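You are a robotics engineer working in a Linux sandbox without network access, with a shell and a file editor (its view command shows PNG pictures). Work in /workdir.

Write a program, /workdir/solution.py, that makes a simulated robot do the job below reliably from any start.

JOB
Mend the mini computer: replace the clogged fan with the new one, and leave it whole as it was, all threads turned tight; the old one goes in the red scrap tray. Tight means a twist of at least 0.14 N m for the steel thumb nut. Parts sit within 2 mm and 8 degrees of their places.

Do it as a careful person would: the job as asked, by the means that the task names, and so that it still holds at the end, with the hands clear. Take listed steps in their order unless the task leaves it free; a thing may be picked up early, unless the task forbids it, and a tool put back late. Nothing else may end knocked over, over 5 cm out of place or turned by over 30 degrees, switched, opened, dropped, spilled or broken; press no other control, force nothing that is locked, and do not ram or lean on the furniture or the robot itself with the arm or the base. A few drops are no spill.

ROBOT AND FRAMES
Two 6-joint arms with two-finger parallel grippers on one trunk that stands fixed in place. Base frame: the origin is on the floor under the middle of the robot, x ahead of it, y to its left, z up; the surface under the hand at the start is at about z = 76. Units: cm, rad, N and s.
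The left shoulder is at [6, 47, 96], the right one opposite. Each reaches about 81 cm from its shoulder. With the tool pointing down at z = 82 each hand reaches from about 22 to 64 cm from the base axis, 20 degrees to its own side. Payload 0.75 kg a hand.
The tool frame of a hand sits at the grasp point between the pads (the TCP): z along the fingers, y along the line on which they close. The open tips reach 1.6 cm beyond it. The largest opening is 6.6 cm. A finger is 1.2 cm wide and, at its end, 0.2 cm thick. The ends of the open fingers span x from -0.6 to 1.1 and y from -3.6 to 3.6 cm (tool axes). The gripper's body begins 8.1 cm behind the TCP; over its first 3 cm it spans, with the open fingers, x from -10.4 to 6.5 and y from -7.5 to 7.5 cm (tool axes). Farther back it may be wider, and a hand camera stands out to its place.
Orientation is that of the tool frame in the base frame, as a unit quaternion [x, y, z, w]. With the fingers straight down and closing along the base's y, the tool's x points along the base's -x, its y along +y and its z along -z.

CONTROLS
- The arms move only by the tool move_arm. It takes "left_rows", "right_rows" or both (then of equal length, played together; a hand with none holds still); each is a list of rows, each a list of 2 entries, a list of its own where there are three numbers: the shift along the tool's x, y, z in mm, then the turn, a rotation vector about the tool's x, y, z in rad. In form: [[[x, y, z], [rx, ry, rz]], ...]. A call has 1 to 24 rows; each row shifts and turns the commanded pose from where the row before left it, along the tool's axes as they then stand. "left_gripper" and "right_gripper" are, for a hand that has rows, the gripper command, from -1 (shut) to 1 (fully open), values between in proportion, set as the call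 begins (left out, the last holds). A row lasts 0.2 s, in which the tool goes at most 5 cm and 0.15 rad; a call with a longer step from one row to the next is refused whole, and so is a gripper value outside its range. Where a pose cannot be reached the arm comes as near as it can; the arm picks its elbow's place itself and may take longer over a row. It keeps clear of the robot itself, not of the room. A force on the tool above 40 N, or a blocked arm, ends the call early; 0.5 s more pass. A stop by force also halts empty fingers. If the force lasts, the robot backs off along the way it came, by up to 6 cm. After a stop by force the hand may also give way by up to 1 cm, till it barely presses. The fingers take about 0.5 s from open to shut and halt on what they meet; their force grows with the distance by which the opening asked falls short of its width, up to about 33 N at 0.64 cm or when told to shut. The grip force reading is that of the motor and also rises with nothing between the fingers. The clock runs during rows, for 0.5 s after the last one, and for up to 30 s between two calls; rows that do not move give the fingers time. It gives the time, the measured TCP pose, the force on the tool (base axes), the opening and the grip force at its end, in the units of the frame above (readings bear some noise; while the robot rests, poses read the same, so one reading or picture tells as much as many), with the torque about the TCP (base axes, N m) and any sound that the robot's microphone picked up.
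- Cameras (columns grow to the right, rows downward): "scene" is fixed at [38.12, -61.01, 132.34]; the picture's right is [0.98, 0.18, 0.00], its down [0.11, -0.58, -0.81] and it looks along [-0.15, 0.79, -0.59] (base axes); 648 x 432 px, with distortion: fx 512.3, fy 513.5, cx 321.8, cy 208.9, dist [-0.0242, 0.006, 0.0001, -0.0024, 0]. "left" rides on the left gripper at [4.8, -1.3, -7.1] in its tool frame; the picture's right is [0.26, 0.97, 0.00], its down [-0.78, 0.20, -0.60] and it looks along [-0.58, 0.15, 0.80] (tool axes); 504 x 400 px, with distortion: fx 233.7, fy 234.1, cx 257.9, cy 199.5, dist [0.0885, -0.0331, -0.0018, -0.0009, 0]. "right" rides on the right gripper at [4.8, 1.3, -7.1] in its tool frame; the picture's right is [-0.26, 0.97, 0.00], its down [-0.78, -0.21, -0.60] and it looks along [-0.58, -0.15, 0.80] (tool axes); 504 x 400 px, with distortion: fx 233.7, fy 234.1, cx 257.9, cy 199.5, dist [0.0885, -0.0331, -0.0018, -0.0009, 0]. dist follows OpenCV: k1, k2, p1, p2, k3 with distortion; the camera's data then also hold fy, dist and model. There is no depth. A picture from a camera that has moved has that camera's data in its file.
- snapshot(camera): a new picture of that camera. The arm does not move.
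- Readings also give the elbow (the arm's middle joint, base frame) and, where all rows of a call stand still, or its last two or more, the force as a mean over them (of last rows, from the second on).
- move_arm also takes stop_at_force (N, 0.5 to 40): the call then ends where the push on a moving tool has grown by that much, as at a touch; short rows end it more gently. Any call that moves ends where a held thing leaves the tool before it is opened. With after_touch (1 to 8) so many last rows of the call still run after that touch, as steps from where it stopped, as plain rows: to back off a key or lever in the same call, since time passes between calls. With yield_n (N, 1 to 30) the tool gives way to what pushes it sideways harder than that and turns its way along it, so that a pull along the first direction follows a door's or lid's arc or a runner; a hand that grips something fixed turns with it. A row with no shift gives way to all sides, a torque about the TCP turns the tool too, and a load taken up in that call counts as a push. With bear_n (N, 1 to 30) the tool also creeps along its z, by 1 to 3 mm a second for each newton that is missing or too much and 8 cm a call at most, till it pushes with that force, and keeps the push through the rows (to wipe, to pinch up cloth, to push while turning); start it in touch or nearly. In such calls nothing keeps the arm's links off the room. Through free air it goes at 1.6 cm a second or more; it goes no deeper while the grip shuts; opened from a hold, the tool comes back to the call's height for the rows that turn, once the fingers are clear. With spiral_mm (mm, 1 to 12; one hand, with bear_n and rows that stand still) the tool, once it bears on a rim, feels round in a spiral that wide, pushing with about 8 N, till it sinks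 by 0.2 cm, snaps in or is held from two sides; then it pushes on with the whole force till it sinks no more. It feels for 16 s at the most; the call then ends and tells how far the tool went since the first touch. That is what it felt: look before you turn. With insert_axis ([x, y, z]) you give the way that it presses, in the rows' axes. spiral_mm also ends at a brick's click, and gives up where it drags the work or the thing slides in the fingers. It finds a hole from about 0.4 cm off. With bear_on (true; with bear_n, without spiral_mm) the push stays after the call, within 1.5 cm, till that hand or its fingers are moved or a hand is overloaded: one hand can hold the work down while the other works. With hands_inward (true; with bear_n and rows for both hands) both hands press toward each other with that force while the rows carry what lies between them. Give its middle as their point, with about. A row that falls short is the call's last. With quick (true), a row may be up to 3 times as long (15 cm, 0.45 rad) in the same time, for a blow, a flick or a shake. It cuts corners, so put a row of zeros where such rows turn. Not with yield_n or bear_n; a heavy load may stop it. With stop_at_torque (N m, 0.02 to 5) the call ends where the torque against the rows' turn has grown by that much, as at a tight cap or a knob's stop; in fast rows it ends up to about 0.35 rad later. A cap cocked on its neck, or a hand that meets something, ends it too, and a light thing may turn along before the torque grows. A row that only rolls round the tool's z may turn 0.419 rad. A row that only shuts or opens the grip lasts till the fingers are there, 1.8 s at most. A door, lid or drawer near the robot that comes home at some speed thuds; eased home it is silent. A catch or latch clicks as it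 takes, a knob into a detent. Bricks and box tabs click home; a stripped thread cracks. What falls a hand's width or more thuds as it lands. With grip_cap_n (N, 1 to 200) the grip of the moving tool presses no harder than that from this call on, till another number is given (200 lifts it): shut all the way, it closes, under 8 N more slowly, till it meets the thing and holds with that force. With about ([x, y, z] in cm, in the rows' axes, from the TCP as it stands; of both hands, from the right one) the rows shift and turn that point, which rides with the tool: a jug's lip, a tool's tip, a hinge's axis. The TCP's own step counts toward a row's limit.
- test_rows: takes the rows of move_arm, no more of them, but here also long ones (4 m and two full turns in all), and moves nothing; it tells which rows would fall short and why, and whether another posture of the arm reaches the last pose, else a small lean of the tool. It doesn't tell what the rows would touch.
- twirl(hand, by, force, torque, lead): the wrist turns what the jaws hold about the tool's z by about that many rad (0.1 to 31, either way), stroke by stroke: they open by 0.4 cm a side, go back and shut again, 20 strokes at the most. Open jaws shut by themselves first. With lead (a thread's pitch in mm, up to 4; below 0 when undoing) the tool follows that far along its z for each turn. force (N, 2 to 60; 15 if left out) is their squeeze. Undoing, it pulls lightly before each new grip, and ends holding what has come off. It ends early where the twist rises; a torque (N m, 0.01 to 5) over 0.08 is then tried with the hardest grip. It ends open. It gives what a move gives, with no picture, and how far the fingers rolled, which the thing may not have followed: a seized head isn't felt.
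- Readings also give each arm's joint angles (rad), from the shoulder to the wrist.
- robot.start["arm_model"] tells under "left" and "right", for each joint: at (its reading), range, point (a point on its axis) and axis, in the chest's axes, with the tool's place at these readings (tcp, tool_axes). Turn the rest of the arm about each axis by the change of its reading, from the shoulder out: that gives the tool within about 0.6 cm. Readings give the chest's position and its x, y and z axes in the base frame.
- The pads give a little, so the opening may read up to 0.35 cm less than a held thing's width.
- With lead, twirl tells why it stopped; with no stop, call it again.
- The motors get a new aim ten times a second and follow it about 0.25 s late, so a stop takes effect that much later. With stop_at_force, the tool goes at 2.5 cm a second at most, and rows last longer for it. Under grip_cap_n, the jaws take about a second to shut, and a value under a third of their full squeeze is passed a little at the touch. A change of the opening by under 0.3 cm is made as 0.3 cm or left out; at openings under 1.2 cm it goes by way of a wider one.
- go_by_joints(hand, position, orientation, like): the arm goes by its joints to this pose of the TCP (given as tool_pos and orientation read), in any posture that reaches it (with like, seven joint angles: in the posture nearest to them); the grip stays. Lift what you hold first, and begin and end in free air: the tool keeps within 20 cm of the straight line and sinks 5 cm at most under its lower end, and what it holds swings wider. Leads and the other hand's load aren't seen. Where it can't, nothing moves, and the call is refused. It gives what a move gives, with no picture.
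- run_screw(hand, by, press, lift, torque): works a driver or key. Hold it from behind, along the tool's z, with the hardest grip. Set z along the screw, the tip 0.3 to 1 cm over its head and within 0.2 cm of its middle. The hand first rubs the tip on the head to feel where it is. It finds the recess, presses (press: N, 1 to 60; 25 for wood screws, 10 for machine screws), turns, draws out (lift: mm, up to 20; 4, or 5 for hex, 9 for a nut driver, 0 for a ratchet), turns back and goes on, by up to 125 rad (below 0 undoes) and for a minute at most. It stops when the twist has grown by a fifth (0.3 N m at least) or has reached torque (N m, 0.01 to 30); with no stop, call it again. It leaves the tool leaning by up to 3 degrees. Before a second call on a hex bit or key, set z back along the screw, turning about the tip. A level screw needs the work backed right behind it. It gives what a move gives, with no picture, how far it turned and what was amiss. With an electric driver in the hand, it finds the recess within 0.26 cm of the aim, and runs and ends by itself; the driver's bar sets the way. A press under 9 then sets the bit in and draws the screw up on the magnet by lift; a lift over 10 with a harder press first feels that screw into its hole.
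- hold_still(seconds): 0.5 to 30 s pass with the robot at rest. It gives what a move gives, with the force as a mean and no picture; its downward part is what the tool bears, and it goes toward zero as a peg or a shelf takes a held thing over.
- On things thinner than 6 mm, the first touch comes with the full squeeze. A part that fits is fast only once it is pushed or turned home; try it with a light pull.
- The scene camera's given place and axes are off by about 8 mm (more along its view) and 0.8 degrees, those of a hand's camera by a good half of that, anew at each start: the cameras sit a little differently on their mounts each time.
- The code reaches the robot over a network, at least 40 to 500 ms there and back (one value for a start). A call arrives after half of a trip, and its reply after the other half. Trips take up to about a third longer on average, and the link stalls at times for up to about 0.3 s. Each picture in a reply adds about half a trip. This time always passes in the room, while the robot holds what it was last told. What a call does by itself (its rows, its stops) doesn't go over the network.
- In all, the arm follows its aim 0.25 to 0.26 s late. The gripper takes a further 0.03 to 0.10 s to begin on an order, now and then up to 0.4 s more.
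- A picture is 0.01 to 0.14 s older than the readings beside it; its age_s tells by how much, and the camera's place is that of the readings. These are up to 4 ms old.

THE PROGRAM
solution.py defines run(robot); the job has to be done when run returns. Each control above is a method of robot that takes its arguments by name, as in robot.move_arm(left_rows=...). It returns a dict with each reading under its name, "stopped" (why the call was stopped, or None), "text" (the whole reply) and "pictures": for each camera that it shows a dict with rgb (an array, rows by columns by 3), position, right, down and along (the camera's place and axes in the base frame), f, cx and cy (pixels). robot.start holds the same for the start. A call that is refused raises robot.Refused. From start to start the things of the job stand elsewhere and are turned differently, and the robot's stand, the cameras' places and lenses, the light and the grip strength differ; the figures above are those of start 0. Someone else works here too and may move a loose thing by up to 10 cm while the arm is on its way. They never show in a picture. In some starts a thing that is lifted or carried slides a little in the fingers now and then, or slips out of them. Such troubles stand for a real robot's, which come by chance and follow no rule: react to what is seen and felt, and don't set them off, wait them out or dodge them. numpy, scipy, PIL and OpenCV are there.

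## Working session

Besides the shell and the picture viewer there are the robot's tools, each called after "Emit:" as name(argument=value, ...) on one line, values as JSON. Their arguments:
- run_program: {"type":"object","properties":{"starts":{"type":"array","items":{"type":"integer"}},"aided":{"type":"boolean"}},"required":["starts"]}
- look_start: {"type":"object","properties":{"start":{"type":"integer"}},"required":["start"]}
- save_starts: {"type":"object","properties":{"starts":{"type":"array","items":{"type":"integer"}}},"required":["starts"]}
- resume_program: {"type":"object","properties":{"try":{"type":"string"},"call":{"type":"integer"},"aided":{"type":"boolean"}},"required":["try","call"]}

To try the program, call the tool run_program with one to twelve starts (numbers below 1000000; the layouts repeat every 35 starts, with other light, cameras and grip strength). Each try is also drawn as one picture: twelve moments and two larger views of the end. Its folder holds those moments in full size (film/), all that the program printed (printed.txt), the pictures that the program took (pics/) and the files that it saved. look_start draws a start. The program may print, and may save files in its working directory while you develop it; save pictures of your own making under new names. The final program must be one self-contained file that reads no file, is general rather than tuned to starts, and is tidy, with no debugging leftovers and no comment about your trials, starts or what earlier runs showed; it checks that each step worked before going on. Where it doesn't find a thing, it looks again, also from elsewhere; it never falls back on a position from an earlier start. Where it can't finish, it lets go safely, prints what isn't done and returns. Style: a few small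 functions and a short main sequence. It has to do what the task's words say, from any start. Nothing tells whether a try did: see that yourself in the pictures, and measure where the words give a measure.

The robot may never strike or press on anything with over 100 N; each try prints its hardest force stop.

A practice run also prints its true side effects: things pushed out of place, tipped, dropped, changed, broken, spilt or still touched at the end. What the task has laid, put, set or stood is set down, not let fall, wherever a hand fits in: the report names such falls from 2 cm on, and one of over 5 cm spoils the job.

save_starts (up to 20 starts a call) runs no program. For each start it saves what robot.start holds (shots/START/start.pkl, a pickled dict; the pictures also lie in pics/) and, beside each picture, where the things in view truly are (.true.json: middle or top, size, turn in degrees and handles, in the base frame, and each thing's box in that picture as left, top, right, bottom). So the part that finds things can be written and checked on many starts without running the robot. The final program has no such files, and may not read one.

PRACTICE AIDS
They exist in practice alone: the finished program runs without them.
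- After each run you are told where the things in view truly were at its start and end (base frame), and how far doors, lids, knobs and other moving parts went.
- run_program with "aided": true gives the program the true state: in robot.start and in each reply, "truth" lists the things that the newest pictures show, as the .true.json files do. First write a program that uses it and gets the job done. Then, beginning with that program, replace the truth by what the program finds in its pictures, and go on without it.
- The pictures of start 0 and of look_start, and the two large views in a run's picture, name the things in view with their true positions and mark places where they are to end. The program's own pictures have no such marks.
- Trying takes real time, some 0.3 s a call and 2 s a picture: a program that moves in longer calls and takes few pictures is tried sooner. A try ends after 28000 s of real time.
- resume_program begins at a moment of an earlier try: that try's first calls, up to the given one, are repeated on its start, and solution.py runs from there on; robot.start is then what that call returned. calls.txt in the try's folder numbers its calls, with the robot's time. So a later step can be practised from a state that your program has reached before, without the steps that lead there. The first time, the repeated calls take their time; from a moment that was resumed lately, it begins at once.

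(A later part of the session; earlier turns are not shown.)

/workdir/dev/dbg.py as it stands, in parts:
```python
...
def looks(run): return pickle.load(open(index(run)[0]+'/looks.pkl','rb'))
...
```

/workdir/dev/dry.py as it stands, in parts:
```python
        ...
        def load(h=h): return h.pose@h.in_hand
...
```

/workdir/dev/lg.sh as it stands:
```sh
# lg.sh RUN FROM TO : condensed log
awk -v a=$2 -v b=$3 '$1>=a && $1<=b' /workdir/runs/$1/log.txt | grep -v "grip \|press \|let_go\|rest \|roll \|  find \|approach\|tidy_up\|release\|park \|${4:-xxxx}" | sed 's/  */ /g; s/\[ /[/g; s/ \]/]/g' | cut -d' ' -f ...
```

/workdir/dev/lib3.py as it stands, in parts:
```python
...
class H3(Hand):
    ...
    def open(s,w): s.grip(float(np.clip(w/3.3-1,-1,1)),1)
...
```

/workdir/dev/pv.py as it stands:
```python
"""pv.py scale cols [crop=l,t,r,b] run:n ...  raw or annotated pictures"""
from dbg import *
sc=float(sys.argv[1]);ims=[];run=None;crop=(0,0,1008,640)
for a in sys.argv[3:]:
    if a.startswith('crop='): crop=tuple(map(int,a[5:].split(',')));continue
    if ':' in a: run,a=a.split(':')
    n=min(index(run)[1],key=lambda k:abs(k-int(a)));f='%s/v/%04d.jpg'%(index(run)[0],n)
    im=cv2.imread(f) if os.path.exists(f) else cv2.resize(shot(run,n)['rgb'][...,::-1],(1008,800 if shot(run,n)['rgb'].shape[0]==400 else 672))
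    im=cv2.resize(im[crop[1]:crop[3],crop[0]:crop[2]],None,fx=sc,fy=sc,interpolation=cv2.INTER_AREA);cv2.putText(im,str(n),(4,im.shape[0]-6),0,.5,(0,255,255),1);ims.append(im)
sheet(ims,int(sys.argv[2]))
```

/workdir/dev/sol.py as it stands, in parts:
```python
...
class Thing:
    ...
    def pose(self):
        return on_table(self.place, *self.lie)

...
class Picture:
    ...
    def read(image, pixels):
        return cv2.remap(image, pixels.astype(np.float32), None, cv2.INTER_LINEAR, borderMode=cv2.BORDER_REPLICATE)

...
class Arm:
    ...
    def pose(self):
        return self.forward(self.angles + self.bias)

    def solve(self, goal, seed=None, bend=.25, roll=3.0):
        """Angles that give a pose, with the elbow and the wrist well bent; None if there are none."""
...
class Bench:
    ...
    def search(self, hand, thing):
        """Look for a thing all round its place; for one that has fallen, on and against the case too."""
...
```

```bash
cd /workdir/dev; sh lg.sh 056_start49 355 522 "look .* True s 0.[89]" 150
```

```text
356 look left case True s 0.58 n 237 [40.88 3.88 -2.3] err [-0.42 -0.12 0.] -2.0 tilt 0 tool [-0.21 0.1 4.1]
358 look left case True s 0.58 n 235 [40.89 3.85 -2.3] err [-0.41 -0.15 0.] -1.8 tilt 0 tool [-0.2 0.12 4.09]
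358 lift_from_case old fan 0 1.7
360 !! move_arm ['heard: pop'] None ['heard']
369 pass_on old fan right
373 !! move_arm [] stopped in row 4 (left hand): the held thing left the tool; the commanded pose is now the measured one []
373 PRINT scrap old fan: stopped in row 4 (left hand): the held thing left the tool; the commanded pose is now the measured one
376 recover old fan
379 look left old fan True s 0.77 n 49 [38.17 11.97 -2.62] [-0.05 0.02 -0.01] err [-0.53 9.37 -1.45] 31.1 tilt 16 tool [7.76 2.15 10.75]
379 pass_on old fan right
379 take left old fan [0. 0.38 1.76]
386 look left old fan True s 0.65 n 105 [37.95 12.26 -2.62] err [-0.75 9.66 -1.4] 30.8 tilt 16 tool [-0.02 0.46 3.09]
388 look left old fan True s 0.62 n 105 [37.9 12.24 -2.62] err [-0.8 9.64 -1.4] 30.9 tilt 16 tool [-0.06 0.56 1.73]
390 look left old fan True s 0.65 n 105 [37.84 12.32 -2.62] err [-0.86 9.72 -1.4] 31.0 tilt 16 tool [-0.07 0.63 1.98]
392 look left old fan True s 0.62 n 105 [37.79 12.32 -2.62] err [-0.91 9.72 -1.4] 31.2 tilt 16 tool [0.04 0.27 1.74]
398 set_down left [30. -4. 1.05]
399 load left old fan s 0.57 n 80 [0.21 0. 2.14] at [30.15 -3.88 78.85] tilt 2.2 err [-8.55 -6.48 1.45] -28.8 tilt 16
405 look left old fan True s 0.60 n 105 [30.11 -4.11 1.04] err [-8.59 -6.71 -1.4] -29.2 tilt 16 tool [0.06 0.5 5.59]
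405 take right old fan [0. 0.38 1.76]
416 look right old fan True s 0.51 n 105 [30.3 -3.82 1.06] err [-8.4 -6.42 -1.4] -28.4 tilt 16 tool [-0.18 0.4 7.34]
418 look right old fan True s 0.59 n 105 [30.23 -3.86 1.06] err [-8.47 -6.46 -1.4] -28.4 tilt 16 tool [0.04 0.35 3.19]
420 look right old fan True s 0.56 n 105 [30.25 -3.89 1.06] err [-8.45 -6.49 -1.4] -28.4 tilt 16 tool [0.1 0.37 1.86]
426 look right tray True s 0.74 n 44 [34.94 -15.34 -0.22] err [-0.06 0.16 -0.] -1.4 tilt 0 tool [-0.37 -0.12 5.22]
426 set_down right [34.94 -15.34 1.62] 0.4
427 load right old fan s 0.53 n 80 [0.37 -0.01 1.82] at [34.91 -15.35 79.4] tilt 0.4 err [-3.79 -17.95 2.] 3.4 tilt 16
433 look right old fan True s 0.50 n 105 [34.94 -15.33 1.62] err [-3.76 -17.93 -1.] 3.6 tilt 16 tool [-0.13 0.43 5.29]
433 === STEP 5 fit_new_fan
433 take_upright new fan
433 take left new fan [-0. -0.38 1.76]
441 look left new fan True s 0.69 n 29 [46.15 5.07 0.9] err [11.05 20.57 -0.4] -42.7 tilt 0 tool [-0.03 11.18 7.25]
445 look left new fan True s 0.55 n 71 [45.58 6.65 0.86] err [10.48 22.15 -0.4] -44.5 tilt 0 tool [-0.93 -2.05 3.57]
450 look left new fan False s 0.18 n 72 [45.58 6.65 0.86] err [10.48 22.15 -0.4] -44.5 tilt 0 tool [-0.06 -0.74 4.32]
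450 PRINT fit new fan: the new fan is out of sight
453 take_upright new fan
453 take left new fan [-0.38 0. 1.76]
458 look left new fan True s 0.56 n 30 [44.35 6.49 0.9] err [9.25 21.99 -0.4] -42.4 tilt 0 tool [0.45 -0.79 7.07]
462 look left new fan False s 0.16 n 72 [44.35 6.49 0.9] err [9.25 21.99 -0.4] -42.4 tilt 0 tool [-0.25 0.19 3.34]
462 PRINT fit new fan: the new fan is out of sight
465 take_upright new fan
465 take left new fan [-0. -0.38 1.76]
469 look left new fan True s 0.60 n 43 [43.21 8.14 0.9] err [8.11 23.64 -0.4] -42.5 tilt 0 tool [-0.56 -2.34 7.31]
473 look left new fan False s 0.08 n 72 [43.21 8.14 0.9] err [8.11 23.64 -0.4] -42.5 tilt 0 tool [-0.1 -0.46 3.39]
473 PRINT fit new fan: the new fan is out of sight
476 take_upright new fan
476 take left new fan [-0. -0.38 1.76]
479 look left new fan True s 0.59 n 43 [42.96 8.24 0.9] err [7.86 23.74 -0.4] -42.3 tilt 0 tool [0.02 -0.73 7.27]
481 look left new fan False s 0.15 n 72 [42.96 8.24 0.9] err [7.86 23.74 -0.4] -42.3 tilt 0 tool [0.03 -0.47 3.4]
481 PRINT fit new fan: the new fan is out of sight
484 take_upright new fan
484 take left new fan [-0. -0.38 1.76]
487 look left new fan True s 0.69 n 26 [50.48 18.6 0.33] err [15.38 34.1 -0.4] 14.7 tilt 0 tool [-10.16 -7.71 7.22]
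491 look left new fan False s 0.03 n 72 [50.48 18.6 0.33] err [15.38 34.1 -0.4] 14.7 tilt 0 tool [-0.06 -0.4 3.03]
491 PRINT fit new fan: the new fan is out of sight
494 take_upright new fan
494 take left new fan [0. 0.38 1.76]
498 look left new fan False s 0.08 n 33 [50.48 18.6 0.33] err [15.38 34.1 -0.4] 14.7 tilt 0 tool [-0.09 0.36 7.3]
500 look left new fan True s 0.63 n 37 [42.62 8.4 0.91] err [7.52 23.9 -0.4] -41.6 tilt 0 tool [12.73 4.44 15.73]
505 look left new fan True s 0.47 n 72 [41.57 8.77 0.9] err [6.47 24.27 -0.4] -42.2 tilt 0 tool [0.26 -0.76 3.35]
509 look left new fan True s 0.43 n 72 [41.68 8.76 0.89] err [6.58 24.26 -0.4] -42.8 tilt 0 tool [-0.25 -0.15 4.72]
511 look left new fan True s 0.45 n 72 [41.63 8.89 0.9] err [6.53 24.39 -0.4] -42.3 tilt 0 tool [-0.14 -0.08 3.82]
513 look left new fan True s 0.46 n 72 [41.67 8.86 0.9] err [6.57 24.36 -0.4] -42.5 tilt 0 tool [-0.14 -0.04 3.83]
515 look left new fan True s 0.47 n 72 [41.63 8.78 0.9] err [6.53 24.28 -0.4] -42.5 tilt 0 tool [-0.12 -0.02 3.84]
517 look left new fan True s 0.44 n 72 [41.63 8.83 0.9] err [6.53 24.33 -0.4] -42.4 tilt 0 tool [-0.17 -0.09 3.86]
518 !! move_arm [] stopped in row 6 (left hand): the force on the tool passed its limit at 42 N (the readings are from after the stop); the commanded 
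518 PRINT fit new fan: stopped in row 6 (left hand): the force on the tool passed its limit at 42 N (the readings are from after the stop); the comman
520 PRINT fit new fan: a pose is out of reach
520 PRINT Not done: fit new fan, put on lid, screw on nut, screw on nut, put case back
522 PRINT tidy up: a pose is out of reach
```

```bash
cd /workdir/dev; python pv.py 0.55 3 056_start49:379 056_start49:386 056_start49:441 056_start49:445 056_start49:500 056_start49:517
```

```text
(no output)
```

View /workdir/dev/o.png

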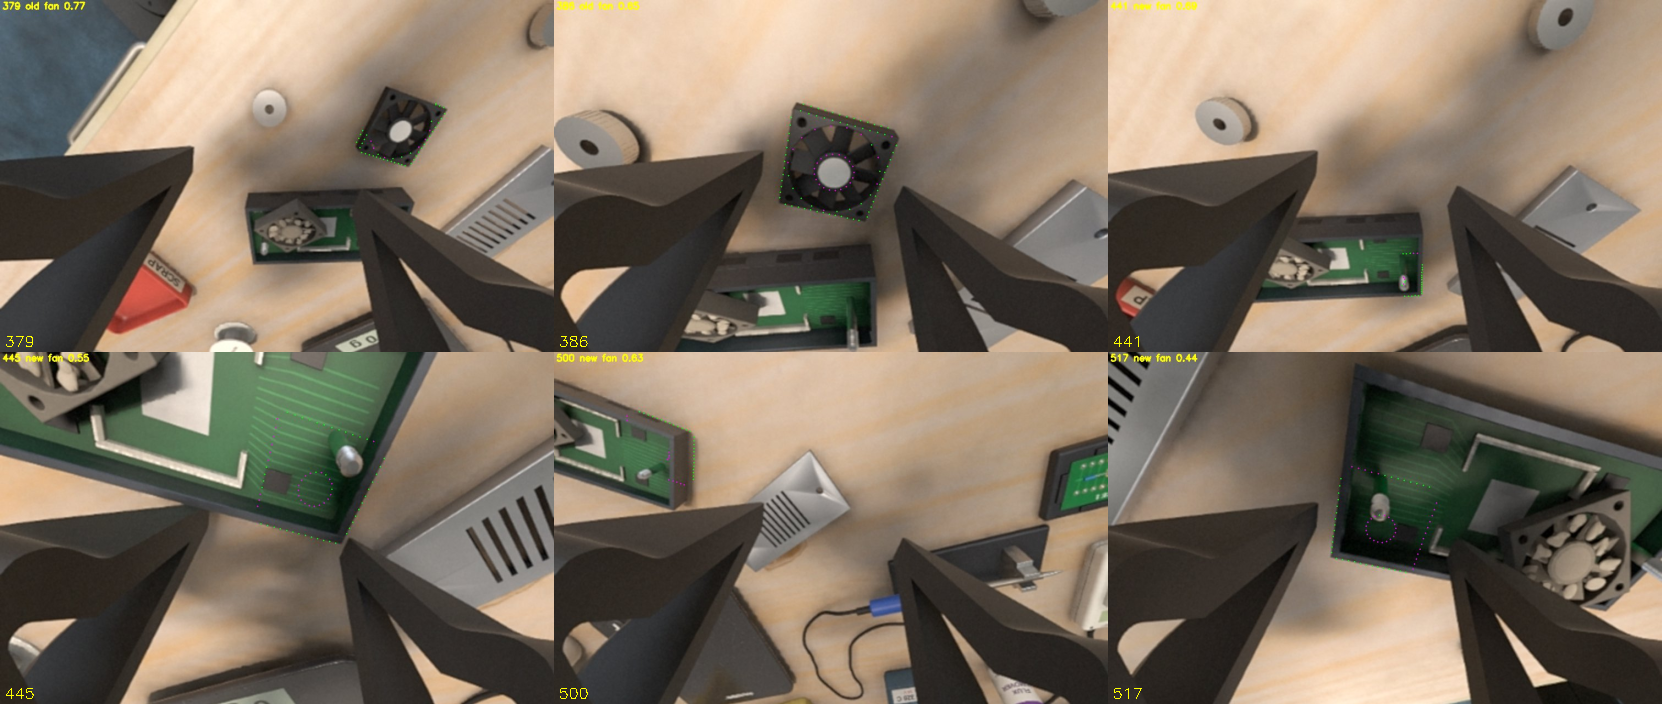

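```bash
cd /workdir/dev; cat > t28.py <<'E'
import pickle,sys,numpy as np
np.set_printoptions(precision=3,suppress=True,linewidth=150)
import sol
from sol import *
b,n=pickle.load(open('/workdir/runs/056_start49/ck/6.pkl','rb'))
for h in b.hands:
    print(h.side,h.angles,h.bias,h.limits.T,h.pose[:3,3])
    print(h.solve(h.pose),h.solve(h.pose,roll=4))
E
python t28.py; sh lg.sh 056_start40 470 720 "look .* True s 0.[789]" 150; cat dbg.py
```

```text
left [ 0.799  0.764  1.289  0.064  1.039 -3.004] [ 0.019  0.001 -0.009 -0.067  0.028 -0.01 ] [[-3.054 -1.815  0.035 -3.054 -1.833 -3.054]
 [ 3.054  1.222  3.107  3.054  2.199  3.054]] [41.828  8.787 79.864]
None [ 0.818  0.765  1.279 -0.002  1.067 -3.014]
right [ 0.617 -0.347  2.286  0.015  1.169  0.586] [ 0.    -0.    -0.008 -0.006  0.025  0.033] [[-3.054 -1.815  0.035 -3.054 -1.833 -3.054]
 [ 3.054  1.222  3.107  3.054  2.199  3.054]] [ 25.328 -33.1    95.678]
[ 0.617 -0.347  2.278  0.009  1.194  0.619] [ 0.617 -0.347  2.278  0.009  1.194  0.619]
471 load left lid s 0.79 n 209 [0.43 0. 1.64] at [36.35 4.98 80.69] tilt 0.1 err [-0.25 0.18 -0.01] -0.8 tilt 1
473 load left lid s 0.80 n 209 [0.43 0. 1.64] at [36.34 4.99 79.97] tilt 0.2 err [-0.26 0.19 -0.13] -0.9 tilt 0
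475 load left lid s 0.80 n 209 [0.43 0. 1.64] at [36.48 4.84 79.65] tilt 0.4 err [-0.12 0.24 -0.05] -0.8 tilt 1
479 check_lid 
480 === STEP 7 screw_on_nut
480 put_on_nut nut
480 bring_case_near 
480 take_upright nut
480 take left nut [0.11 0.11 1.76]
493 load left nut s 0.81 n 33 [0.14 0. 1.66] at [46.27 20.98 76.06] tilt 0.2 err [-0.23 0.18 0.06] 0.0 tilt 0
500 load left nut s 0.71 n 35 [0.17 -0. 2.] at [39.85 8.14 81.52] tilt 0.6 err [-0.55 0.34 -0.68] -0.0 tilt 1
515 look left case True s 0.69 n 133 [36.02 5.15 0.68] err [-0.68 0.45 0.] -0.8 tilt 0 tool [4.9 0.24 5.79]
516 load left nut s 0.75 n 35 [0.17 -0. 2.01] at [39.58 8.28 79.78] tilt 1.0 err [-0.62 0.38 -0.62] -0.0 tilt 2
517 turn_nut nut -5.6 8 0.05 0.41
522 look left case False s 0.13 n 201 [36.02 5.15 0.68] err [-0.68 0.45 0.] -0.8 tilt 0 tool [4.96 0.24 5.72]
522 PRINT screw on nut: the case is out of sight
525 come_to_nut nut
525 bring_case_near 
536 PRINT screw on nut: the fingers missed the nut
539 recover nut
540 find_nut left nut
543 look left nut False s 0.22 n 57 [40.08 7.85 -2.06] [3.3 0. 0.] err [0.98 -0.35 0.2] -0.0 tilt 90 tool [-1.31 -3.24 11.03]
546 look left nut False s 0.26 n 57 [40.08 7.85 -2.06] [3.3 0. 0.] err [0.98 -0.35 0.2] -0.0 tilt 90 tool [2.36 -0.37 10.62]
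550 look left nut True s 0.66 n 57 [36.31 6.09 -2.06] [3.29 0.02 0.05] err [-2.79 -2.11 0.19] -0.0 tilt 90 tool [-6.03 3.82 10.91]
558 examine False tip 0.00 [57.75 25. 0.] [0 0 0] err [11.95 12.1 0.] 0.0 tilt 0 [0.24 0.25 0.36 0.29]
565 examine True tip 1.57 [36.75 5.24 3.84] [3.29 0. 0.] err [-2.35 -2.96 0.19] 0.0 tilt 90 [0.4 0.45 0.56 0.45]
565 right_nut nut
568 look left nut True s 0.62 n 78 [36.59 5.53 3.84] [3.29 -0. 0.1] err [-2.51 -2.67 0.19] -0.0 tilt 90 tool [0.93 0.34 6.08]
570 look left nut True s 0.62 n 78 [35.26 4.94 3.84] [3.28 -0. 0.09] err [-3.84 -3.26 0.18] -0.0 tilt 90 tool [-0.35 0.57 3.84]
573 PRINT screw on nut: the fingers missed the nut
576 recover nut
577 find_nut left nut
580 look left nut True s 0.59 n 57 [36.83 2.07 -2.44] [2.46 -0.01 0.] err [-2.77 -3.23 -0.44] -0.0 tilt 90 tool [-0.92 -6. 12.38]
583 look left nut False s 0.29 n 56 [35.26 4.94 -2.44] [3.28 0. 0.] err [-4.34 -0.36 0.38] 0.0 tilt 90 tool [2.31 0.65 10.86]
587 look left nut True s 0.53 n 56 [37.55 2.98 -2.44] [2.47 -0.01 0.01] err [-2.05 -2.32 -0.43] 0.0 tilt 90 tool [-1.69 -1.64 12.65]
594 examine False tip 1.57 [44. 10. 0.] [0 0 0] err [-1.8 -2.9 0.] 0.0 tilt 0 [0.14 0.17 0.26 0.21]
601 examine True tip 1.57 [37.14 2.47 3.84] [2.46 0. 0.] err [-2.46 -2.83 -0.44] 0.0 tilt 90 [0.36 0.43 0.56 0.43]
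601 right_nut nut
604 look left nut False s 0.23 n 78 [37.14 2.47 3.84] [2.46 0. 0.] err [-2.46 -2.83 -0.44] 0.0 tilt 90 tool [1.21 0.12 5.81]
606 look left nut False s 0.34 n 79 [37.14 2.47 3.84] [2.46 0. 0.] err [-2.46 -2.83 -0.44] 0.0 tilt 90 tool [1.42 0.07 3.74]
610 PRINT screw on nut: the fingers missed the nut
613 recover nut
614 find_nut left nut
617 look left nut True s 0.55 n 57 [37.93 1.85 -2.44] [2.51 0.03 0.01] err [-2.17 -3.15 -0.59] -0.0 tilt 90 tool [-0.53 -6.89 12.1]
620 look left nut False s 0.31 n 56 [37.14 2.47 -2.44] [2.46 0. 0.] err [-2.96 -2.53 -0.64] -0.0 tilt 90 tool [2.24 -2.43 11.29]
624 look left nut False s 0.44 n 57 [37.14 2.47 -2.44] [2.46 0. 0.] err [-2.96 -2.53 -0.64] -0.0 tilt 90 tool [-2.56 -1.71 12.33]
631 examine True tip 1.57 [35.56 0.21 3.84] [0 0 0] err [-4.54 -4.79 -3.1] -0.0 tilt 90 [0.27 0.37 0.52 0.34]
631 right_nut nut
631 drag_free nut
635 !! move_arm [] stopped in row 14 (left hand): the force on the tool passed its limit at 50 N (the readings are from after the stop); the commanded
635 PRINT screw on nut: stopped in row 14 (left hand): the force on the tool passed its limit at 50 N (the readings are from after the stop); the comm
638 recover nut
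639 find_nut left nut
643 look left nut True s 0.55 n 57 [36.51 1.88 3.84] [2.48 0.01 -0.02] err [-3.39 -2.72 -0.42] 0.0 tilt 90 tool [1.08 -6.2 12.22]
646 look left nut True s 0.53 n 57 [36.28 2.46 3.84] [3.25 -0.01 -0.03] err [-3.62 -2.14 0.35] -0.0 tilt 90 tool [4.31 -2. 11.53]
650 look left nut False s 0.32 n 56 [35.56 0.21 3.84] [0 0 0] err [-4.34 -4.39 -2.9] 0.0 tilt 90 tool [-2.76 -2.85 14.15]
658 examine False tip 1.57 [53.75 17.5 0.] [0 0 0] err [7.95 4.6 0.] 0.0 tilt 0 [0.13 0.14 0.22 0.19]
665 examine True tip 1.57 [35.74 2.82 2.44] [2.48 0. 0.] err [-4.16 -1.78 -0.42] -0.0 tilt 90 [0.36 0.46 0.56 0.45]
665 right_nut nut
668 look left nut False s 0.27 n 82 [35.74 2.82 2.44] [2.48 0. 0.] err [-4.16 -1.78 -0.42] -0.0 tilt 90 tool [0.91 0.13 5.87]
670 look left nut False s 0.11 n 82 [35.74 2.82 2.44] [2.48 0. 0.] err [-4.16 -1.78 -0.42] -0.0 tilt 90 tool [0.75 0.01 4.13]
674 PRINT screw on nut: the fingers missed the nut
677 recover nut
678 find_nut left nut
682 look left nut True s 0.54 n 58 [37.88 1.2 2.44] [2.48 0.02 -0.01] err [-2.02 -3.3 -0.52] 0.0 tilt 90 tool [7.68 -1.04 11.23]
685 look left nut False s 0.38 n 56 [35.74 2.82 2.44] [2.48 0. 0.] err [-4.16 -1.68 -0.52] 0.0 tilt 90 tool [1.42 1.97 12.]
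689 look left nut False s 0.32 n 56 [35.74 2.82 2.44] [2.48 0. 0.] err [-4.16 -1.68 -0.52] 0.0 tilt 90 tool [0.18 -2.51 12.66]
696 examine False tip 1.57 [32.5 -2.5 0.] [0 0 0] err [-7.4 -7. -3.] -0.0 tilt 90 [0.25 0.28 0.35 0.32]
703 examine True tip 1.57 [37.05 1.7 1.05] [2.48 0. 0.] err [-2.85 -2.8 -0.52] -0.0 tilt 90 [0.34 0.44 0.56 0.44]
703 right_nut nut
707 look left nut False s 0.32 n 82 [37.05 1.7 1.05] [2.48 0. 0.] err [-2.85 -2.8 -0.52] -0.0 tilt 90 tool [0.91 0.18 5.82]
709 look left nut False s 0.27 n 82 [37.05 1.7 1.05] [2.48 0. 0.] err [-2.85 -2.8 -0.52] -0.0 tilt 90 tool [0.67 -0.12 4.06]
713 !! move_arm [] stopped in row 1 (left hand): the force on the tool passed its limit at 40 N (the readings are from after the stop); the commanded 
713 PRINT screw on nut: stopped in row 1 (left hand): the force on the tool passed its limit at 40 N (the readings are from after the stop); the comma
713 PRINT Not done: screw on nut, screw on nut, put case back
716 recover nut
717 find_nut left nut
import sys,time,json,pickle,os;sys.path.insert(0,'/workdir/dev')
from sol import *
np.set_printoptions(precision=2,suppress=True,linewidth=200)
def draw(p,M=None,T=None,sc=2,gam=.8,crop=None,text=''):
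    im=cv2.resize((255*(p.shot['rgb'][...,::-1]/255)**gam).astype(np.uint8),None,fx=sc,fy=sc,interpolation=cv2.INTER_CUBIC)
    if M is not None:
        px,n,way,w,seen=p.find_edges(M,T,1.5)
        for u,a,b,c in zip(px,way,w,seen):
            if c: cv2.circle(im,tuple(np.round((u+.5)*sc-.5).astype(int).tolist()),1,(0,255,0) if b>.4 and abs(a)<.8 else (255,0,255),-1)
        if crop:
            c=np.round(p.project(T[:3,3])*sc).astype(int);k=int(crop*sc);im=cv2.copyMakeBorder(im,k,k,k,k,0);c=np.clip(c,0,np.array(im.shape[1::-1])-2*k);im=im[c[1]:c[1]+2*k,c[0]:c[0]+2*k].copy()
    cv2.putText(im,text,(4,16),0,.55,(0,255,255),2)
    return im
def sheet(ims,cols):
    ims=list(ims)
    while len(ims)%cols: ims.append(0*ims[0])
    cv2.imwrite('/workdir/dev/o.png',np.vstack([np.hstack(ims[i:i+cols]) for i in range(0,len(ims),cols)]))
def start(s): return pickle.load(open(f'/workdir/shots/{s}/start.pkl','rb'))
def true(s,cam,n):
    t=[x for x in json.load(open(f'/workdir/shots/{s}/pics/000_{cam}.true.json'))['things'] if x['name']==n and 'centre' in x]
    return t and t[0]
SD=np.array([1,1,1.5,.06,.06,.1])
def fit6(p,M,T0,reach=5,SD=SD):
    f=lambda x:T0@frame((SD*x)[:3],(SD*x)[3:]);sc,x,_=p.fit(M,f,np.zeros(6),reach);return sc,f(x)

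import glob,functools
@functools.lru_cache(None)
def index(run):
    d=glob.glob('/workdir/runs/'+run)[0]
    ns=[int(l.split()[0]) for l in open(d+'/calls.txt') if 'snapshot' in l]
    fs=sorted((f for f in glob.glob(d+'/pics/*.png') if not os.path.basename(f).startswith('000')),key=lambda f:int(os.path.basename(f).split('_')[0]))
    return d,dict(zip(ns[::-1],fs[::-1]))
def shot(run,n):
    f=index(run)[1][n];j=json.load(open(f[:-4]+'.json'));j['rgb']=cv2.imread(f)[...,::-1];return j
def looks(run): return pickle.load(open(index(run)[0]+'/looks.pkl','rb'))
def ck(run,k): return pickle.load(open(index(run)[0]+'/ck/%d.pkl'%k,'rb'))[0]
def mapim(b,marks=(),sc=2):
    im=cv2.cvtColor((b.top.bare*160+40).astype(np.uint8),cv2.COLOR_GRAY2BGR)
    for t in b.others(): im[b.top.distance(t)<.1]=(0,140,255)
    for h in b.hands: im[np.abs(norm(b.top.cells[...,:2]-h.shoulder,axis=2)-58)<.15]=(255,0,0)
    for m in marks: im[tuple(((np.array(m[:2])-b.top.CORNER)/.25).astype(int))]=(0,0,255)
    return cv2.resize(im[::-1,::-1],None,fx=sc,fy=sc,interpolation=cv2.INTER_NEAREST)
```

```bash
cd /workdir/dev; awk '$1>=490 && $1<=537' ../runs/056_start40/log.txt | cut -c1-170; python pv.py 0.42 4 056_start40:500 056_start40:507 056_start40:515 056_start40:516 056_start40:522 056_start40:543 056_start40:550 056_start40:580; ls ../runs/056_start40/v | tr '\n' ' ' | tail -c 900
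```

```text
 491  874.4       look left nut True s 0.82 n 55 [46.23 21.04  2.62]  err [-0.27  0.14 -0.  ] 0.0 tilt 0 tool [0.09 0.1  1.68]
 492  876.3       grip left 0 1.92
 493  876.3   load left nut s 0.81 n 33 [0.14 0.   1.66] at [46.27 20.98 76.06] tilt 0.2 err [-0.23  0.18  0.06] 0.0 tilt 0
 493  876.3   approach  left case [4.93 0.05 5.96] 1.5
 496  887.7     find  left case
 497  887.7       look left case True s 0.88 n 154 [36.11  5.09  0.69]  err [-0.59  0.39  0.  ] -0.7 tilt 0 tool [ 5.15 -0.15 10.61]
 499  891.7     look left case True s 0.79 n 144 [35.99  5.12  0.68]  err [-0.71  0.42  0.  ] -0.8 tilt 0 tool [ 5.05 -0.03  7.52]
 500  891.7   load left nut s 0.71 n 35 [ 0.17 -0.    2.  ] at [39.85  8.14 81.52] tilt 0.6 err [-0.55  0.34 -0.68] -0.0 tilt 1
 502  895.7   look left case True s 0.75 n 141 [36.04  5.12  0.68]  err [-0.66  0.42  0.  ] -1.0 tilt 0 tool [4.93 0.11 6.83]
 504  898.1   look left case True s 0.73 n 139 [36.01  5.1   0.68]  err [-0.69  0.4   0.  ] -1.0 tilt 0 tool [ 5.06 -0.03  6.62]
 506  900.6   look left case True s 0.74 n 136 [36.02  5.1   0.68]  err [-0.68  0.4   0.  ] -0.9 tilt 0 tool [5.04 0.04 6.63]
 508  903.1   look left case True s 0.74 n 140 [35.99  5.16  0.69]  err [-0.71  0.46  0.  ] -0.6 tilt 0 tool [ 5.01 -0.    6.55]
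 510  905.5   look left case True s 0.74 n 135 [36.01  5.14  0.68]  err [-0.69  0.44  0.  ] -0.8 tilt 0 tool [5.   0.22 6.6 ]
 512  909.9   press left 6 F 0.5 z 81.92
 513  911.2   roll left 0.25 False tw 0.010 F 3.1 q6 2.18 z 81.84
 514  912.4   roll left -0.25 False tw 0.000 F 2.5 q6 1.93 z 81.80
 514  912.4   find  left case
 515  912.4     look left case True s 0.69 n 133 [36.02  5.15  0.68]  err [-0.68  0.45  0.  ] -0.8 tilt 0 tool [4.9  0.24 5.79]
 516  912.4   load left nut s 0.75 n 35 [ 0.17 -0.    2.01] at [39.58  8.28 79.78] tilt 1.0 err [-0.62  0.38 -0.62] -0.0 tilt 2
 517  915.9   press left 0 F -0.4 z 81.75
 517  915.9 turn_nut  nut -5.6 8 0.05 0.41
 518  917.1   press left 0 F -0.7 z 81.71
 519  918.4   grip left 3.3 3.31
 520  919.6   roll left -0.0 False tw 0.010 F -1.6 q6 1.93 z 81.70
 522  921.3   look left case False s 0.13 n 201 [36.02  5.15  0.68]  err [-0.68  0.45  0.  ] -0.8 tilt 0 tool [4.96 0.24 5.72]
 522  921.3 PRINT screw on nut: the case is out of sight
 522  921.3 tidy_up 
 522  921.3   let_go 
 523  923.3     press left 0 F -0.3 z 81.72
 524  924.5     grip left 4.31 4.3
 525  927.2 come_to_nut  nut
 525  927.2   bring_case_near 
 525  927.2   rest  right
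 526  928.8   grip left 3.6 3.6
 526  928.8   approach  left case [4.94 0.06 5.75] 1.7
 527  930.4     find  left case
 528  930.4       look left case True s 0.85 n 187 [36.24  5.02  0.69]  err [-0.46  0.32  0.  ] -0.5 tilt 0 tool [ 4.86 -0.1  12.14]
 530  934.7     look left case True s 0.76 n 154 [36.2   4.93  0.68]  err [-0.5   0.23  0.  ] -0.8 tilt 0 tool [5.   0.34 7.62]
 532  937.1     look left case True s 0.72 n 154 [36.17  4.91  0.68]  err [-0.53  0.21  0.  ] -1.1 tilt 0 tool [5.01 0.11 7.37]
 536  945.5   grip left 0 0.0
 536  945.5 PRINT screw on nut: the fingers missed the nut
 536  945.5 tidy_up 
 536  945.5   let_go 
 537  946.7     press left 0 F 1.2 z 82.45
0425.jpg 0427.jpg 0438.jpg 0443.jpg 0445.jpg 0447.jpg 0453.jpg 0455.jpg 0457.jpg 0458.jpg 0460.jpg 0462.jpg 0464.jpg 0466.jpg 0468.jpg 0471.jpg 0473.jpg 0475.jpg 0480.jpg 0483.jpg 0485.jpg 0487.jpg 0489.jpg 0491.jpg 0493.jpg 0497.jpg 0499.jpg 0500.jpg 0502.jpg 0504.jpg 0506.jpg 0508.jpg 0510.jpg 0515.jpg 0516.jpg 0522.jpg 0528.jpg 0530.jpg 0532.jpg 0543.jpg 0546.jpg 0550.jpg 0568.jpg 0570.jpg 0580.jpg 0583.jpg 0587.jpg 0604.jpg 0606.jpg 0617.jpg 0620.jpg 0624.jpg 0643.jpg 0646.jpg 0650.jpg 0668.jpg 0670.jpg 0682.jpg 0685.jpg 0689.jpg 0707.jpg 0709.jpg 0721.jpg 0724.jpg 0728.jpg 0747.jpg 0749.jpg 0761.jpg 0764.jpg 0768.jpg 0786.jpg 0788.jpg 0800.jpg 0803.jpg 0807.jpg 0819.jpg 0821.jpg 0833.jpg 0836.jpg 0840.jpg 0851.jpg 0853.jpg 0865.jpg 0868.jpg 0872.jpg 0891.jpg 0895.jpg 0906.jpg 0909.jpg 0913.jpg 0932.jpg 0936.jpg 0948.jpg 0951.jpg 0955.jpg 0966.jpg 0968.jpg 0986.jpg 0989.jpg 0993.jpg 
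```

```bash
cd /workdir/dev; python pv.py 0.42 4 056_start40:500 056_start40:510 056_start40:515 056_start40:522 056_start40:528 056_start40:543 056_start40:550 056_start40:580
```

```text
(no output)
```

View /workdir/dev/o.png

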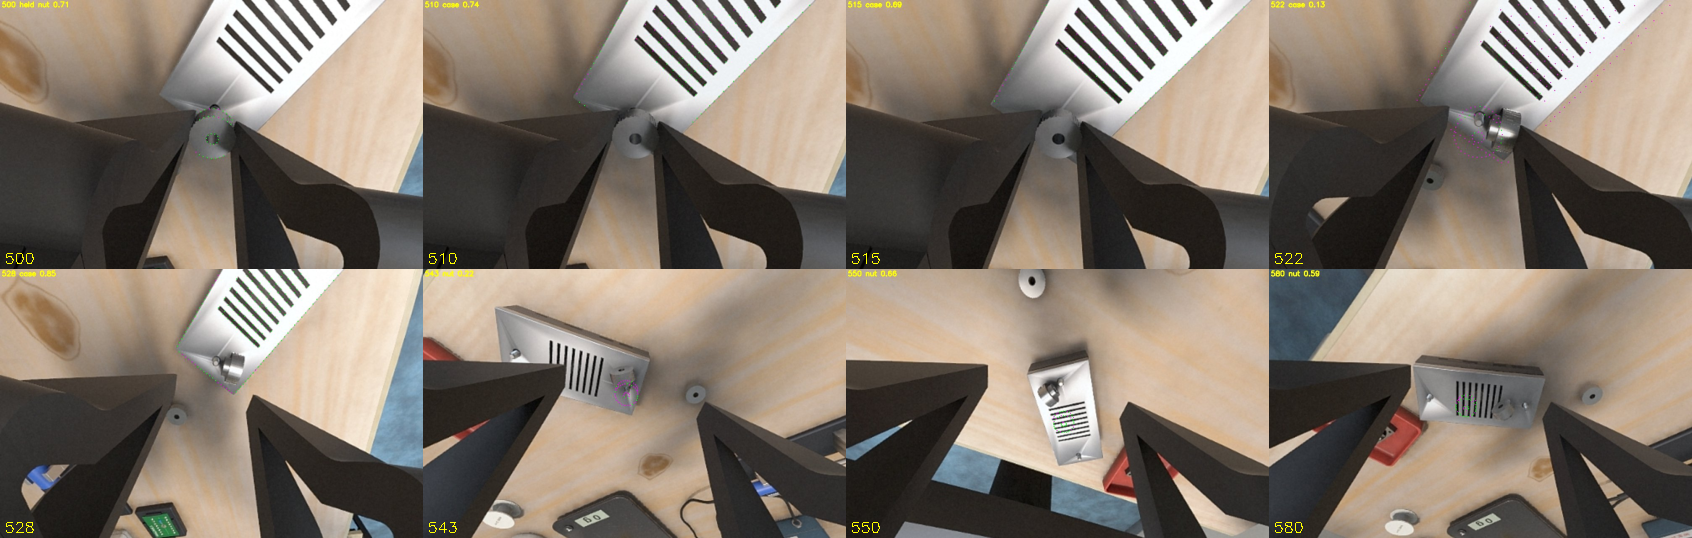

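```bash
cd /workdir/dev; cat > t29.py <<'E'
import glob,re,numpy as np
rows=[]
for f in sorted(glob.glob('/workdir/runs/05[2-6]*/log.txt')+glob.glob('/workdir/runs/04*/log.txt')):
    L=open(f).read().split('\n');seq=None
    for l in L:
        if 'put_on_nut' in l: seq=[]
        if seq is not None and ' load ' in l and 'nut' in l and 'err' in l:
            v=[np.array(x.split(),float) for x in re.findall(r'\[([^\]]*)\]',l)]
            seq.append((float(re.search(r' s (\S+)',l)[1]),v[0][0],v[0][2],v[1][2],v[2][2]))
        if seq is not None and ('turn_nut' in l or 'PRINT' in l):
            if len(seq)>2:
                s=np.array(seq);rows.append((f.split('/')[3],len(s),s[0,2],s[1,2],s[-1,2],s[0,4],s[1,4],s[-1,4],s[-1,3],s[-1,3]-s[-1,4],s[1,0]))
            seq=None
a=np.array([r[1:] for r in rows]);print(len(a));print('n in0 in1 inl e0 e1 el est true s');print(a.mean(0).round(2),a.std(0).round(2))
for r in rows:
    if abs(r[7])>.25 or abs(r[3]-r[2])>.2 or r[1]>3: print(r[0],np.round(r[1:],2))
print(np.unique(a[:,8].round(1),return_counts=True))
E
python t29.py
```

```text
77
n in0 in1 inl e0 e1 el est true s
[ 3.360e+00  1.700e+00  1.710e+00  1.680e+00  5.000e-02 -2.000e-02
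 -2.000e-02  7.981e+01  7.983e+01  7.200e-01] [0.92 0.06 0.08 0.09 0.04 0.16 0.18 0.06 0.13 0.1 ]
048_start10 [ 9.    1.62  1.58  1.6   0.11 -0.    0.19 79.89 79.7   0.93]
048_start24 [7.000e+00 1.610e+00 1.600e+00 1.550e+00 8.000e-02 4.000e-02 7.000e-02
 7.987e+01 7.980e+01 7.100e-01]
048_start4 [ 5.000e+00  1.800e+00  1.940e+00  2.100e+00  2.000e-02  1.500e-01
 -6.900e-01  7.971e+01  8.040e+01  7.100e-01]
048_start5 [5.000e+00 1.730e+00 1.710e+00 1.690e+00 5.000e-02 1.000e-01 9.000e-02
 7.989e+01 7.980e+01 7.000e-01]
048_start9 [ 5.000e+00  1.800e+00  1.790e+00  1.740e+00 -1.000e-02 -1.100e-01
 -7.000e-02  7.973e+01  7.980e+01  6.800e-01]
052_start0 [ 4.000e+00  1.750e+00  1.760e+00  1.680e+00  8.000e-02 -2.000e-02
  5.000e-02  7.985e+01  7.980e+01  6.600e-01]
052_start28 [ 4.000e+00  1.630e+00  1.630e+00  1.600e+00  8.000e-02 -2.000e-02
 -4.000e-02  7.976e+01  7.980e+01  7.600e-01]
052_start34 [4.000e+00 1.700e+00 1.760e+00 1.710e+00 3.000e-02 2.000e-02 4.000e-02
 7.984e+01 7.980e+01 5.900e-01]
055_start37 [ 4.000e+00  1.680e+00  1.660e+00  1.650e+00  4.000e-02  6.000e-02
 -2.000e-02  7.978e+01  7.980e+01  7.100e-01]
055_start51 [4.000e+00 1.760e+00 1.750e+00 1.720e+00 5.000e-02 1.300e-01 1.100e-01
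 7.991e+01 7.980e+01 6.300e-01]
055_start51 [ 4.000e+00  1.700e+00  1.740e+00  1.710e+00  7.000e-02 -3.000e-02
 -1.000e-02  7.979e+01  7.980e+01  7.800e-01]
055_start62 [ 4.000e+00  1.770e+00  1.820e+00  1.800e+00  9.000e-02 -2.000e-02
  4.000e-02  7.984e+01  7.980e+01  8.100e-01]
055_start67 [4.000e+00 1.630e+00 1.600e+00 1.570e+00 6.000e-02 1.100e-01 1.400e-01
 7.994e+01 7.980e+01 9.000e-01]
056_start40 [ 3.000e+00  1.660e+00  2.000e+00  2.010e+00  6.000e-02 -6.800e-01
 -6.200e-01  7.978e+01  8.040e+01  7.100e-01]
056_start45 [ 4.000e+00  1.750e+00  1.720e+00  1.670e+00  3.000e-02 -3.000e-02
 -1.000e-02  7.979e+01  7.980e+01  5.400e-01]
056_start45 [4.000e+00 1.680e+00 1.680e+00 1.610e+00 5.000e-02 3.000e-02 1.300e-01
 7.993e+01 7.980e+01 4.500e-01]
056_start47 [4.000e+00 1.680e+00 1.720e+00 1.680e+00 4.000e-02 3.000e-02 2.000e-02
 7.982e+01 7.980e+01 6.300e-01]
056_start48 [ 4.000e+00  1.670e+00  1.640e+00  1.600e+00 -4.000e-02  2.000e-02
 -7.000e-02  7.973e+01  7.980e+01  8.400e-01]
056_start52 [ 3.000e+00  1.860e+00  1.850e+00  1.830e+00 -2.000e-02 -7.000e-01
 -8.600e-01  7.954e+01  8.040e+01  7.300e-01]
056_start52 [ 3.000e+00  1.800e+00  1.800e+00  1.770e+00  4.000e-02 -8.600e-01
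 -8.100e-01  7.959e+01  8.040e+01  7.400e-01]
(array([79.7, 79.8, 79.9, 80.4]), array([ 1, 70,  2,  4]))
```

```bash
cd /workdir/dev; python - <<'E'
import cv2,numpy as np
ims=[cv2.imread('/workdir/runs/056_start40/v/%04d.jpg'%n)[230:560,350:680] for n in (493,500,516)]
cv2.imwrite('o.png',cv2.resize(np.hstack(ims),None,fx=1.6,fy=1.6,interpolation=cv2.INTER_CUBIC))
E
```

```text
(no output)
```

View /workdir/dev/o.png

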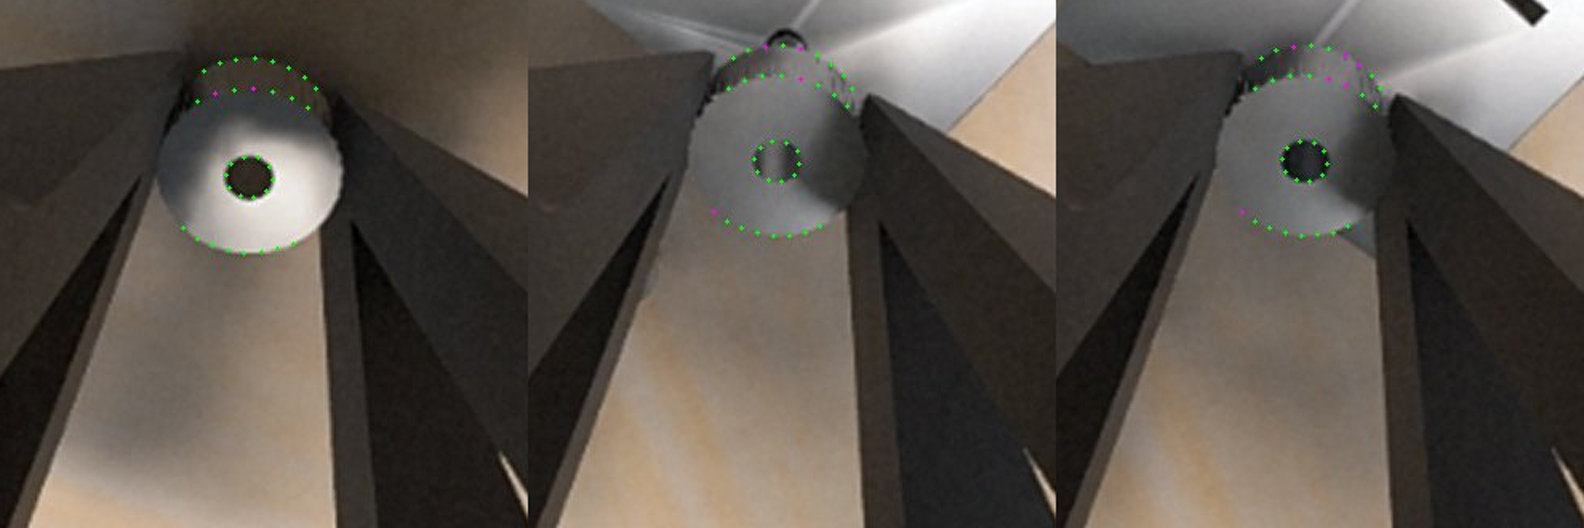

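```bash
cd /workdir/dev; grep -n "put_on_nut" ../runs/056_start52/log.txt ../runs/048_start4/log.txt; a=$(grep "put_on_nut" ../runs/056_start52/log.txt | head -1 | awk '{print $1}'); sh lg.sh 056_start52 $a $((a+75)) xxx 140; python - <<'E'
from dbg import *
for run,ns in (('056_start40',(493,500,516,522)),):
  for l in looks(run):
    if l[0] in ns:
        print(l[0],[(t['name'][:9],t.get('centre'),t.get('foot_top_z'),t.get('tilt')) for t in l[5] if 'nut' in t['name'] or 'lid' in t['name'] or 'case' in t['name']])
E
```

```text
../runs/056_start52/log.txt:411: 515  797.7 put_on_nut  nut
../runs/056_start52/log.txt:478: 598  929.5 put_on_nut  nut
../runs/056_start52/log.txt:593: 716 1118.7 put_on_nut  nut
../runs/048_start4/log.txt:366: 456  740.4 put_on_nut  nut
../runs/048_start4/log.txt:472: 566  902.8 put_on_nut  nut
../runs/048_start4/log.txt:545: 679 1097.8 put_on_nut  nut
515 look left lid True s 0.93 n 240 [45.08 14.02 -1.35] [2.75 -0.01 0.01] err [0.18 -0.08 -0.55] -0.2 tilt 0 tool [-0.41 0.08 6.01]
515 === STEP 7 screw_on_nut
515 put_on_nut nut
515 bring_case_near 
515 take_upright nut
515 take left nut [0.11 0.11 1.76]
519 look left nut True s 0.77 n 56 [36.28 7.8 2.62] err [0.48 -0.3 -0.] -0.0 tilt 0 tool [0.14 0.1 7.89]
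521 look left nut True s 0.79 n 56 [36.28 7.73 2.62] err [0.48 -0.37 -0.] -0.0 tilt 0 tool [0.09 0.01 3.77]
523 look left nut True s 0.81 n 56 [36.32 7.84 2.62] err [0.52 -0.26 -0.] -0.0 tilt 0 tool [0.11 0.11 1.9]
525 load left nut s 0.80 n 33 [0.17 0.01 1.86] at [36.32 7.86 76.08] tilt 0.9 err [0.52 -0.24 -0.02] -0.0 tilt 0
528 look left case True s 0.91 n 203 [45.06 14.15 -1.35] err [0.26 -0.05 0.] -0.1 tilt 0 tool [5.26 -0.09 10.54]
530 look left case True s 0.86 n 188 [45. 14.21 -1.35] err [0.2 0.01 0.] -0.1 tilt 0 tool [4.93 0.09 7.55]
531 load left nut s 0.73 n 33 [0.19 0. 1.85] at [46.06 9.58 81.7] tilt 2.3 err [0.16 -0.02 -0.7] 0.0 tilt 0
533 look left case True s 0.85 n 179 [45.03 14.25 -1.35] err [0.23 0.05 0.] -0.3 tilt 0 tool [5.01 0.19 6.66]
535 look left case True s 0.81 n 182 [44.95 14.23 -1.35] err [0.15 0.03 0.] -0.4 tilt 0 tool [5.02 0.07 6.64]
540 look left case True s 0.74 n 189 [44.87 14.09 -1.35] err [0.07 -0.11 0.] -0.3 tilt 0 tool [4.61 -0.07 5.36]
541 load left nut s 0.82 n 33 [0.21 0. 1.83] at [45.69 9.75 79.54] tilt 2.8 err [-0.11 -0.05 -0.86] 0.0 tilt 1
542 turn_nut nut -5.6 8 0.05 0.41
547 look left case True s 0.58 n 248 [44.94 14.13 -1.35] err [0.14 -0.07 0.] -0.3 tilt 0 tool [4.95 -0.09 5.59]
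549 PRINT screw on nut: the fingers missed the nut
552 recover nut
553 find_nut left nut
557 look left nut True s 0.64 n 57 [45.74 9.83 -1.12] [3.29 -0.01 -0.03] err [0.14 -0.07 -0.81] -0.0 tilt 6 tool [-5.03 -2.62 11.51]
560 look left nut True s 0.69 n 56 [45.56 9.76 -1.12] [3.24 -0.01 -0.05] err [-0.04 -0.14 -0.86] -0.0 tilt 6 tool [-0.29 -3.16 11.36]
564 look left nut True s 0.74 n 56 [45.66 9.65 -1.12] [3.32 -0.01 -0.03] err [0.06 -0.25 -0.78] -0.0 tilt 6 tool [-2.51 1.12 11.17]
571 examine True tip 0.00 [45.62 9.82 0.] [3.29 0. 0.] err [0.02 -0.08 -0.81] -0.0 tilt 6 [0.66 0.44 0.42 0.45]
571 lift_free nut
571 take left nut [-0. -0.15 1.76]
574 look left nut False s 0.28 n 56 [45.62 9.82 0.] [3.29 0. 0.] err [0.02 -0.08 -0.81] -0.0 tilt 6 tool [-0.09 -0.13 7.4]
576 look left nut True s 0.59 n 57 [45.62 9.79 0.] [3.28 -0.03 -0.01] err [0.02 -0.11 -0.82] -0.0 tilt 6 tool [-4.04 3.65 12.56]
579 look left nut True s 0.60 n 56 [45.7 9.92 0.] [3.29 -0.04 -0.02] err [0.1 0.02 -0.81] 0.0 tilt 6 tool [0.03 -0.38 3.54]
581 look left nut True s 0.61 n 56 [45.66 9.94 0.] [3.28 -0.04 -0.02] err [0.06 0.04 -0.82] 0.0 tilt 6 tool [0. -0.2 3.15]
583 look left nut True s 0.65 n 56 [45.68 9.95 0.] [3.27 -0.04 -0.02] err [0.08 0.05 -0.83] -0.0 tilt 6 tool [0.13 -0.18 2.05]
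585 look left nut True s 0.68 n 56 [45.68 9.94 0.] [3.27 -0.04 -0.03] err [0.08 0.04 -0.83] -0.0 tilt 6 tool [-0.06 -0.18 1.88]
493 [('mini comp', [36.7, 4.7, 78.1], [76.0, 80.3], 0), ('vented li', [36.7, 4.6, 79.7], [79.3, 80.2], 1), ('steel thu', [46.5, 20.8, 76.7], [76.0, 77.3], 0), ('steel thu', [45.8, 12.9, 76.6], [76.0, 77.3], 0)]
500 [('mini comp', [36.7, 4.7, 78.1], [76.0, 80.3], 0), ('vented li', [36.7, 4.6, 79.7], [79.3, 80.2], 1), ('steel thu', [40.4, 7.8, 82.9], [82.2, 83.6], 1), ('steel thu', [45.8, 12.9, 76.6], [76.0, 77.3], 0)]
516 [('mini comp', [36.7, 4.7, 78.1], [76.0, 80.3], 0), ('vented li', [36.7, 4.6, 79.7], [79.3, 80.2], 1), ('steel thu', [40.2, 7.9, 81.1], [80.4, 81.8], 2), ('steel thu', [45.8, 12.9, 76.6], [76.0, 77.3], 0)]
522 [('mini comp', [36.7, 4.7, 78.1], [76.0, 80.3], 0), ('vented li', [36.7, 4.7, 79.0], [78.6, 79.4], 0), ('steel thu', [39.3, 8.3, 80.4], [79.1, 81.6], 89), ('steel thu', [45.8, 12.9, 76.6], [76.0, 77.3], 0)]
```

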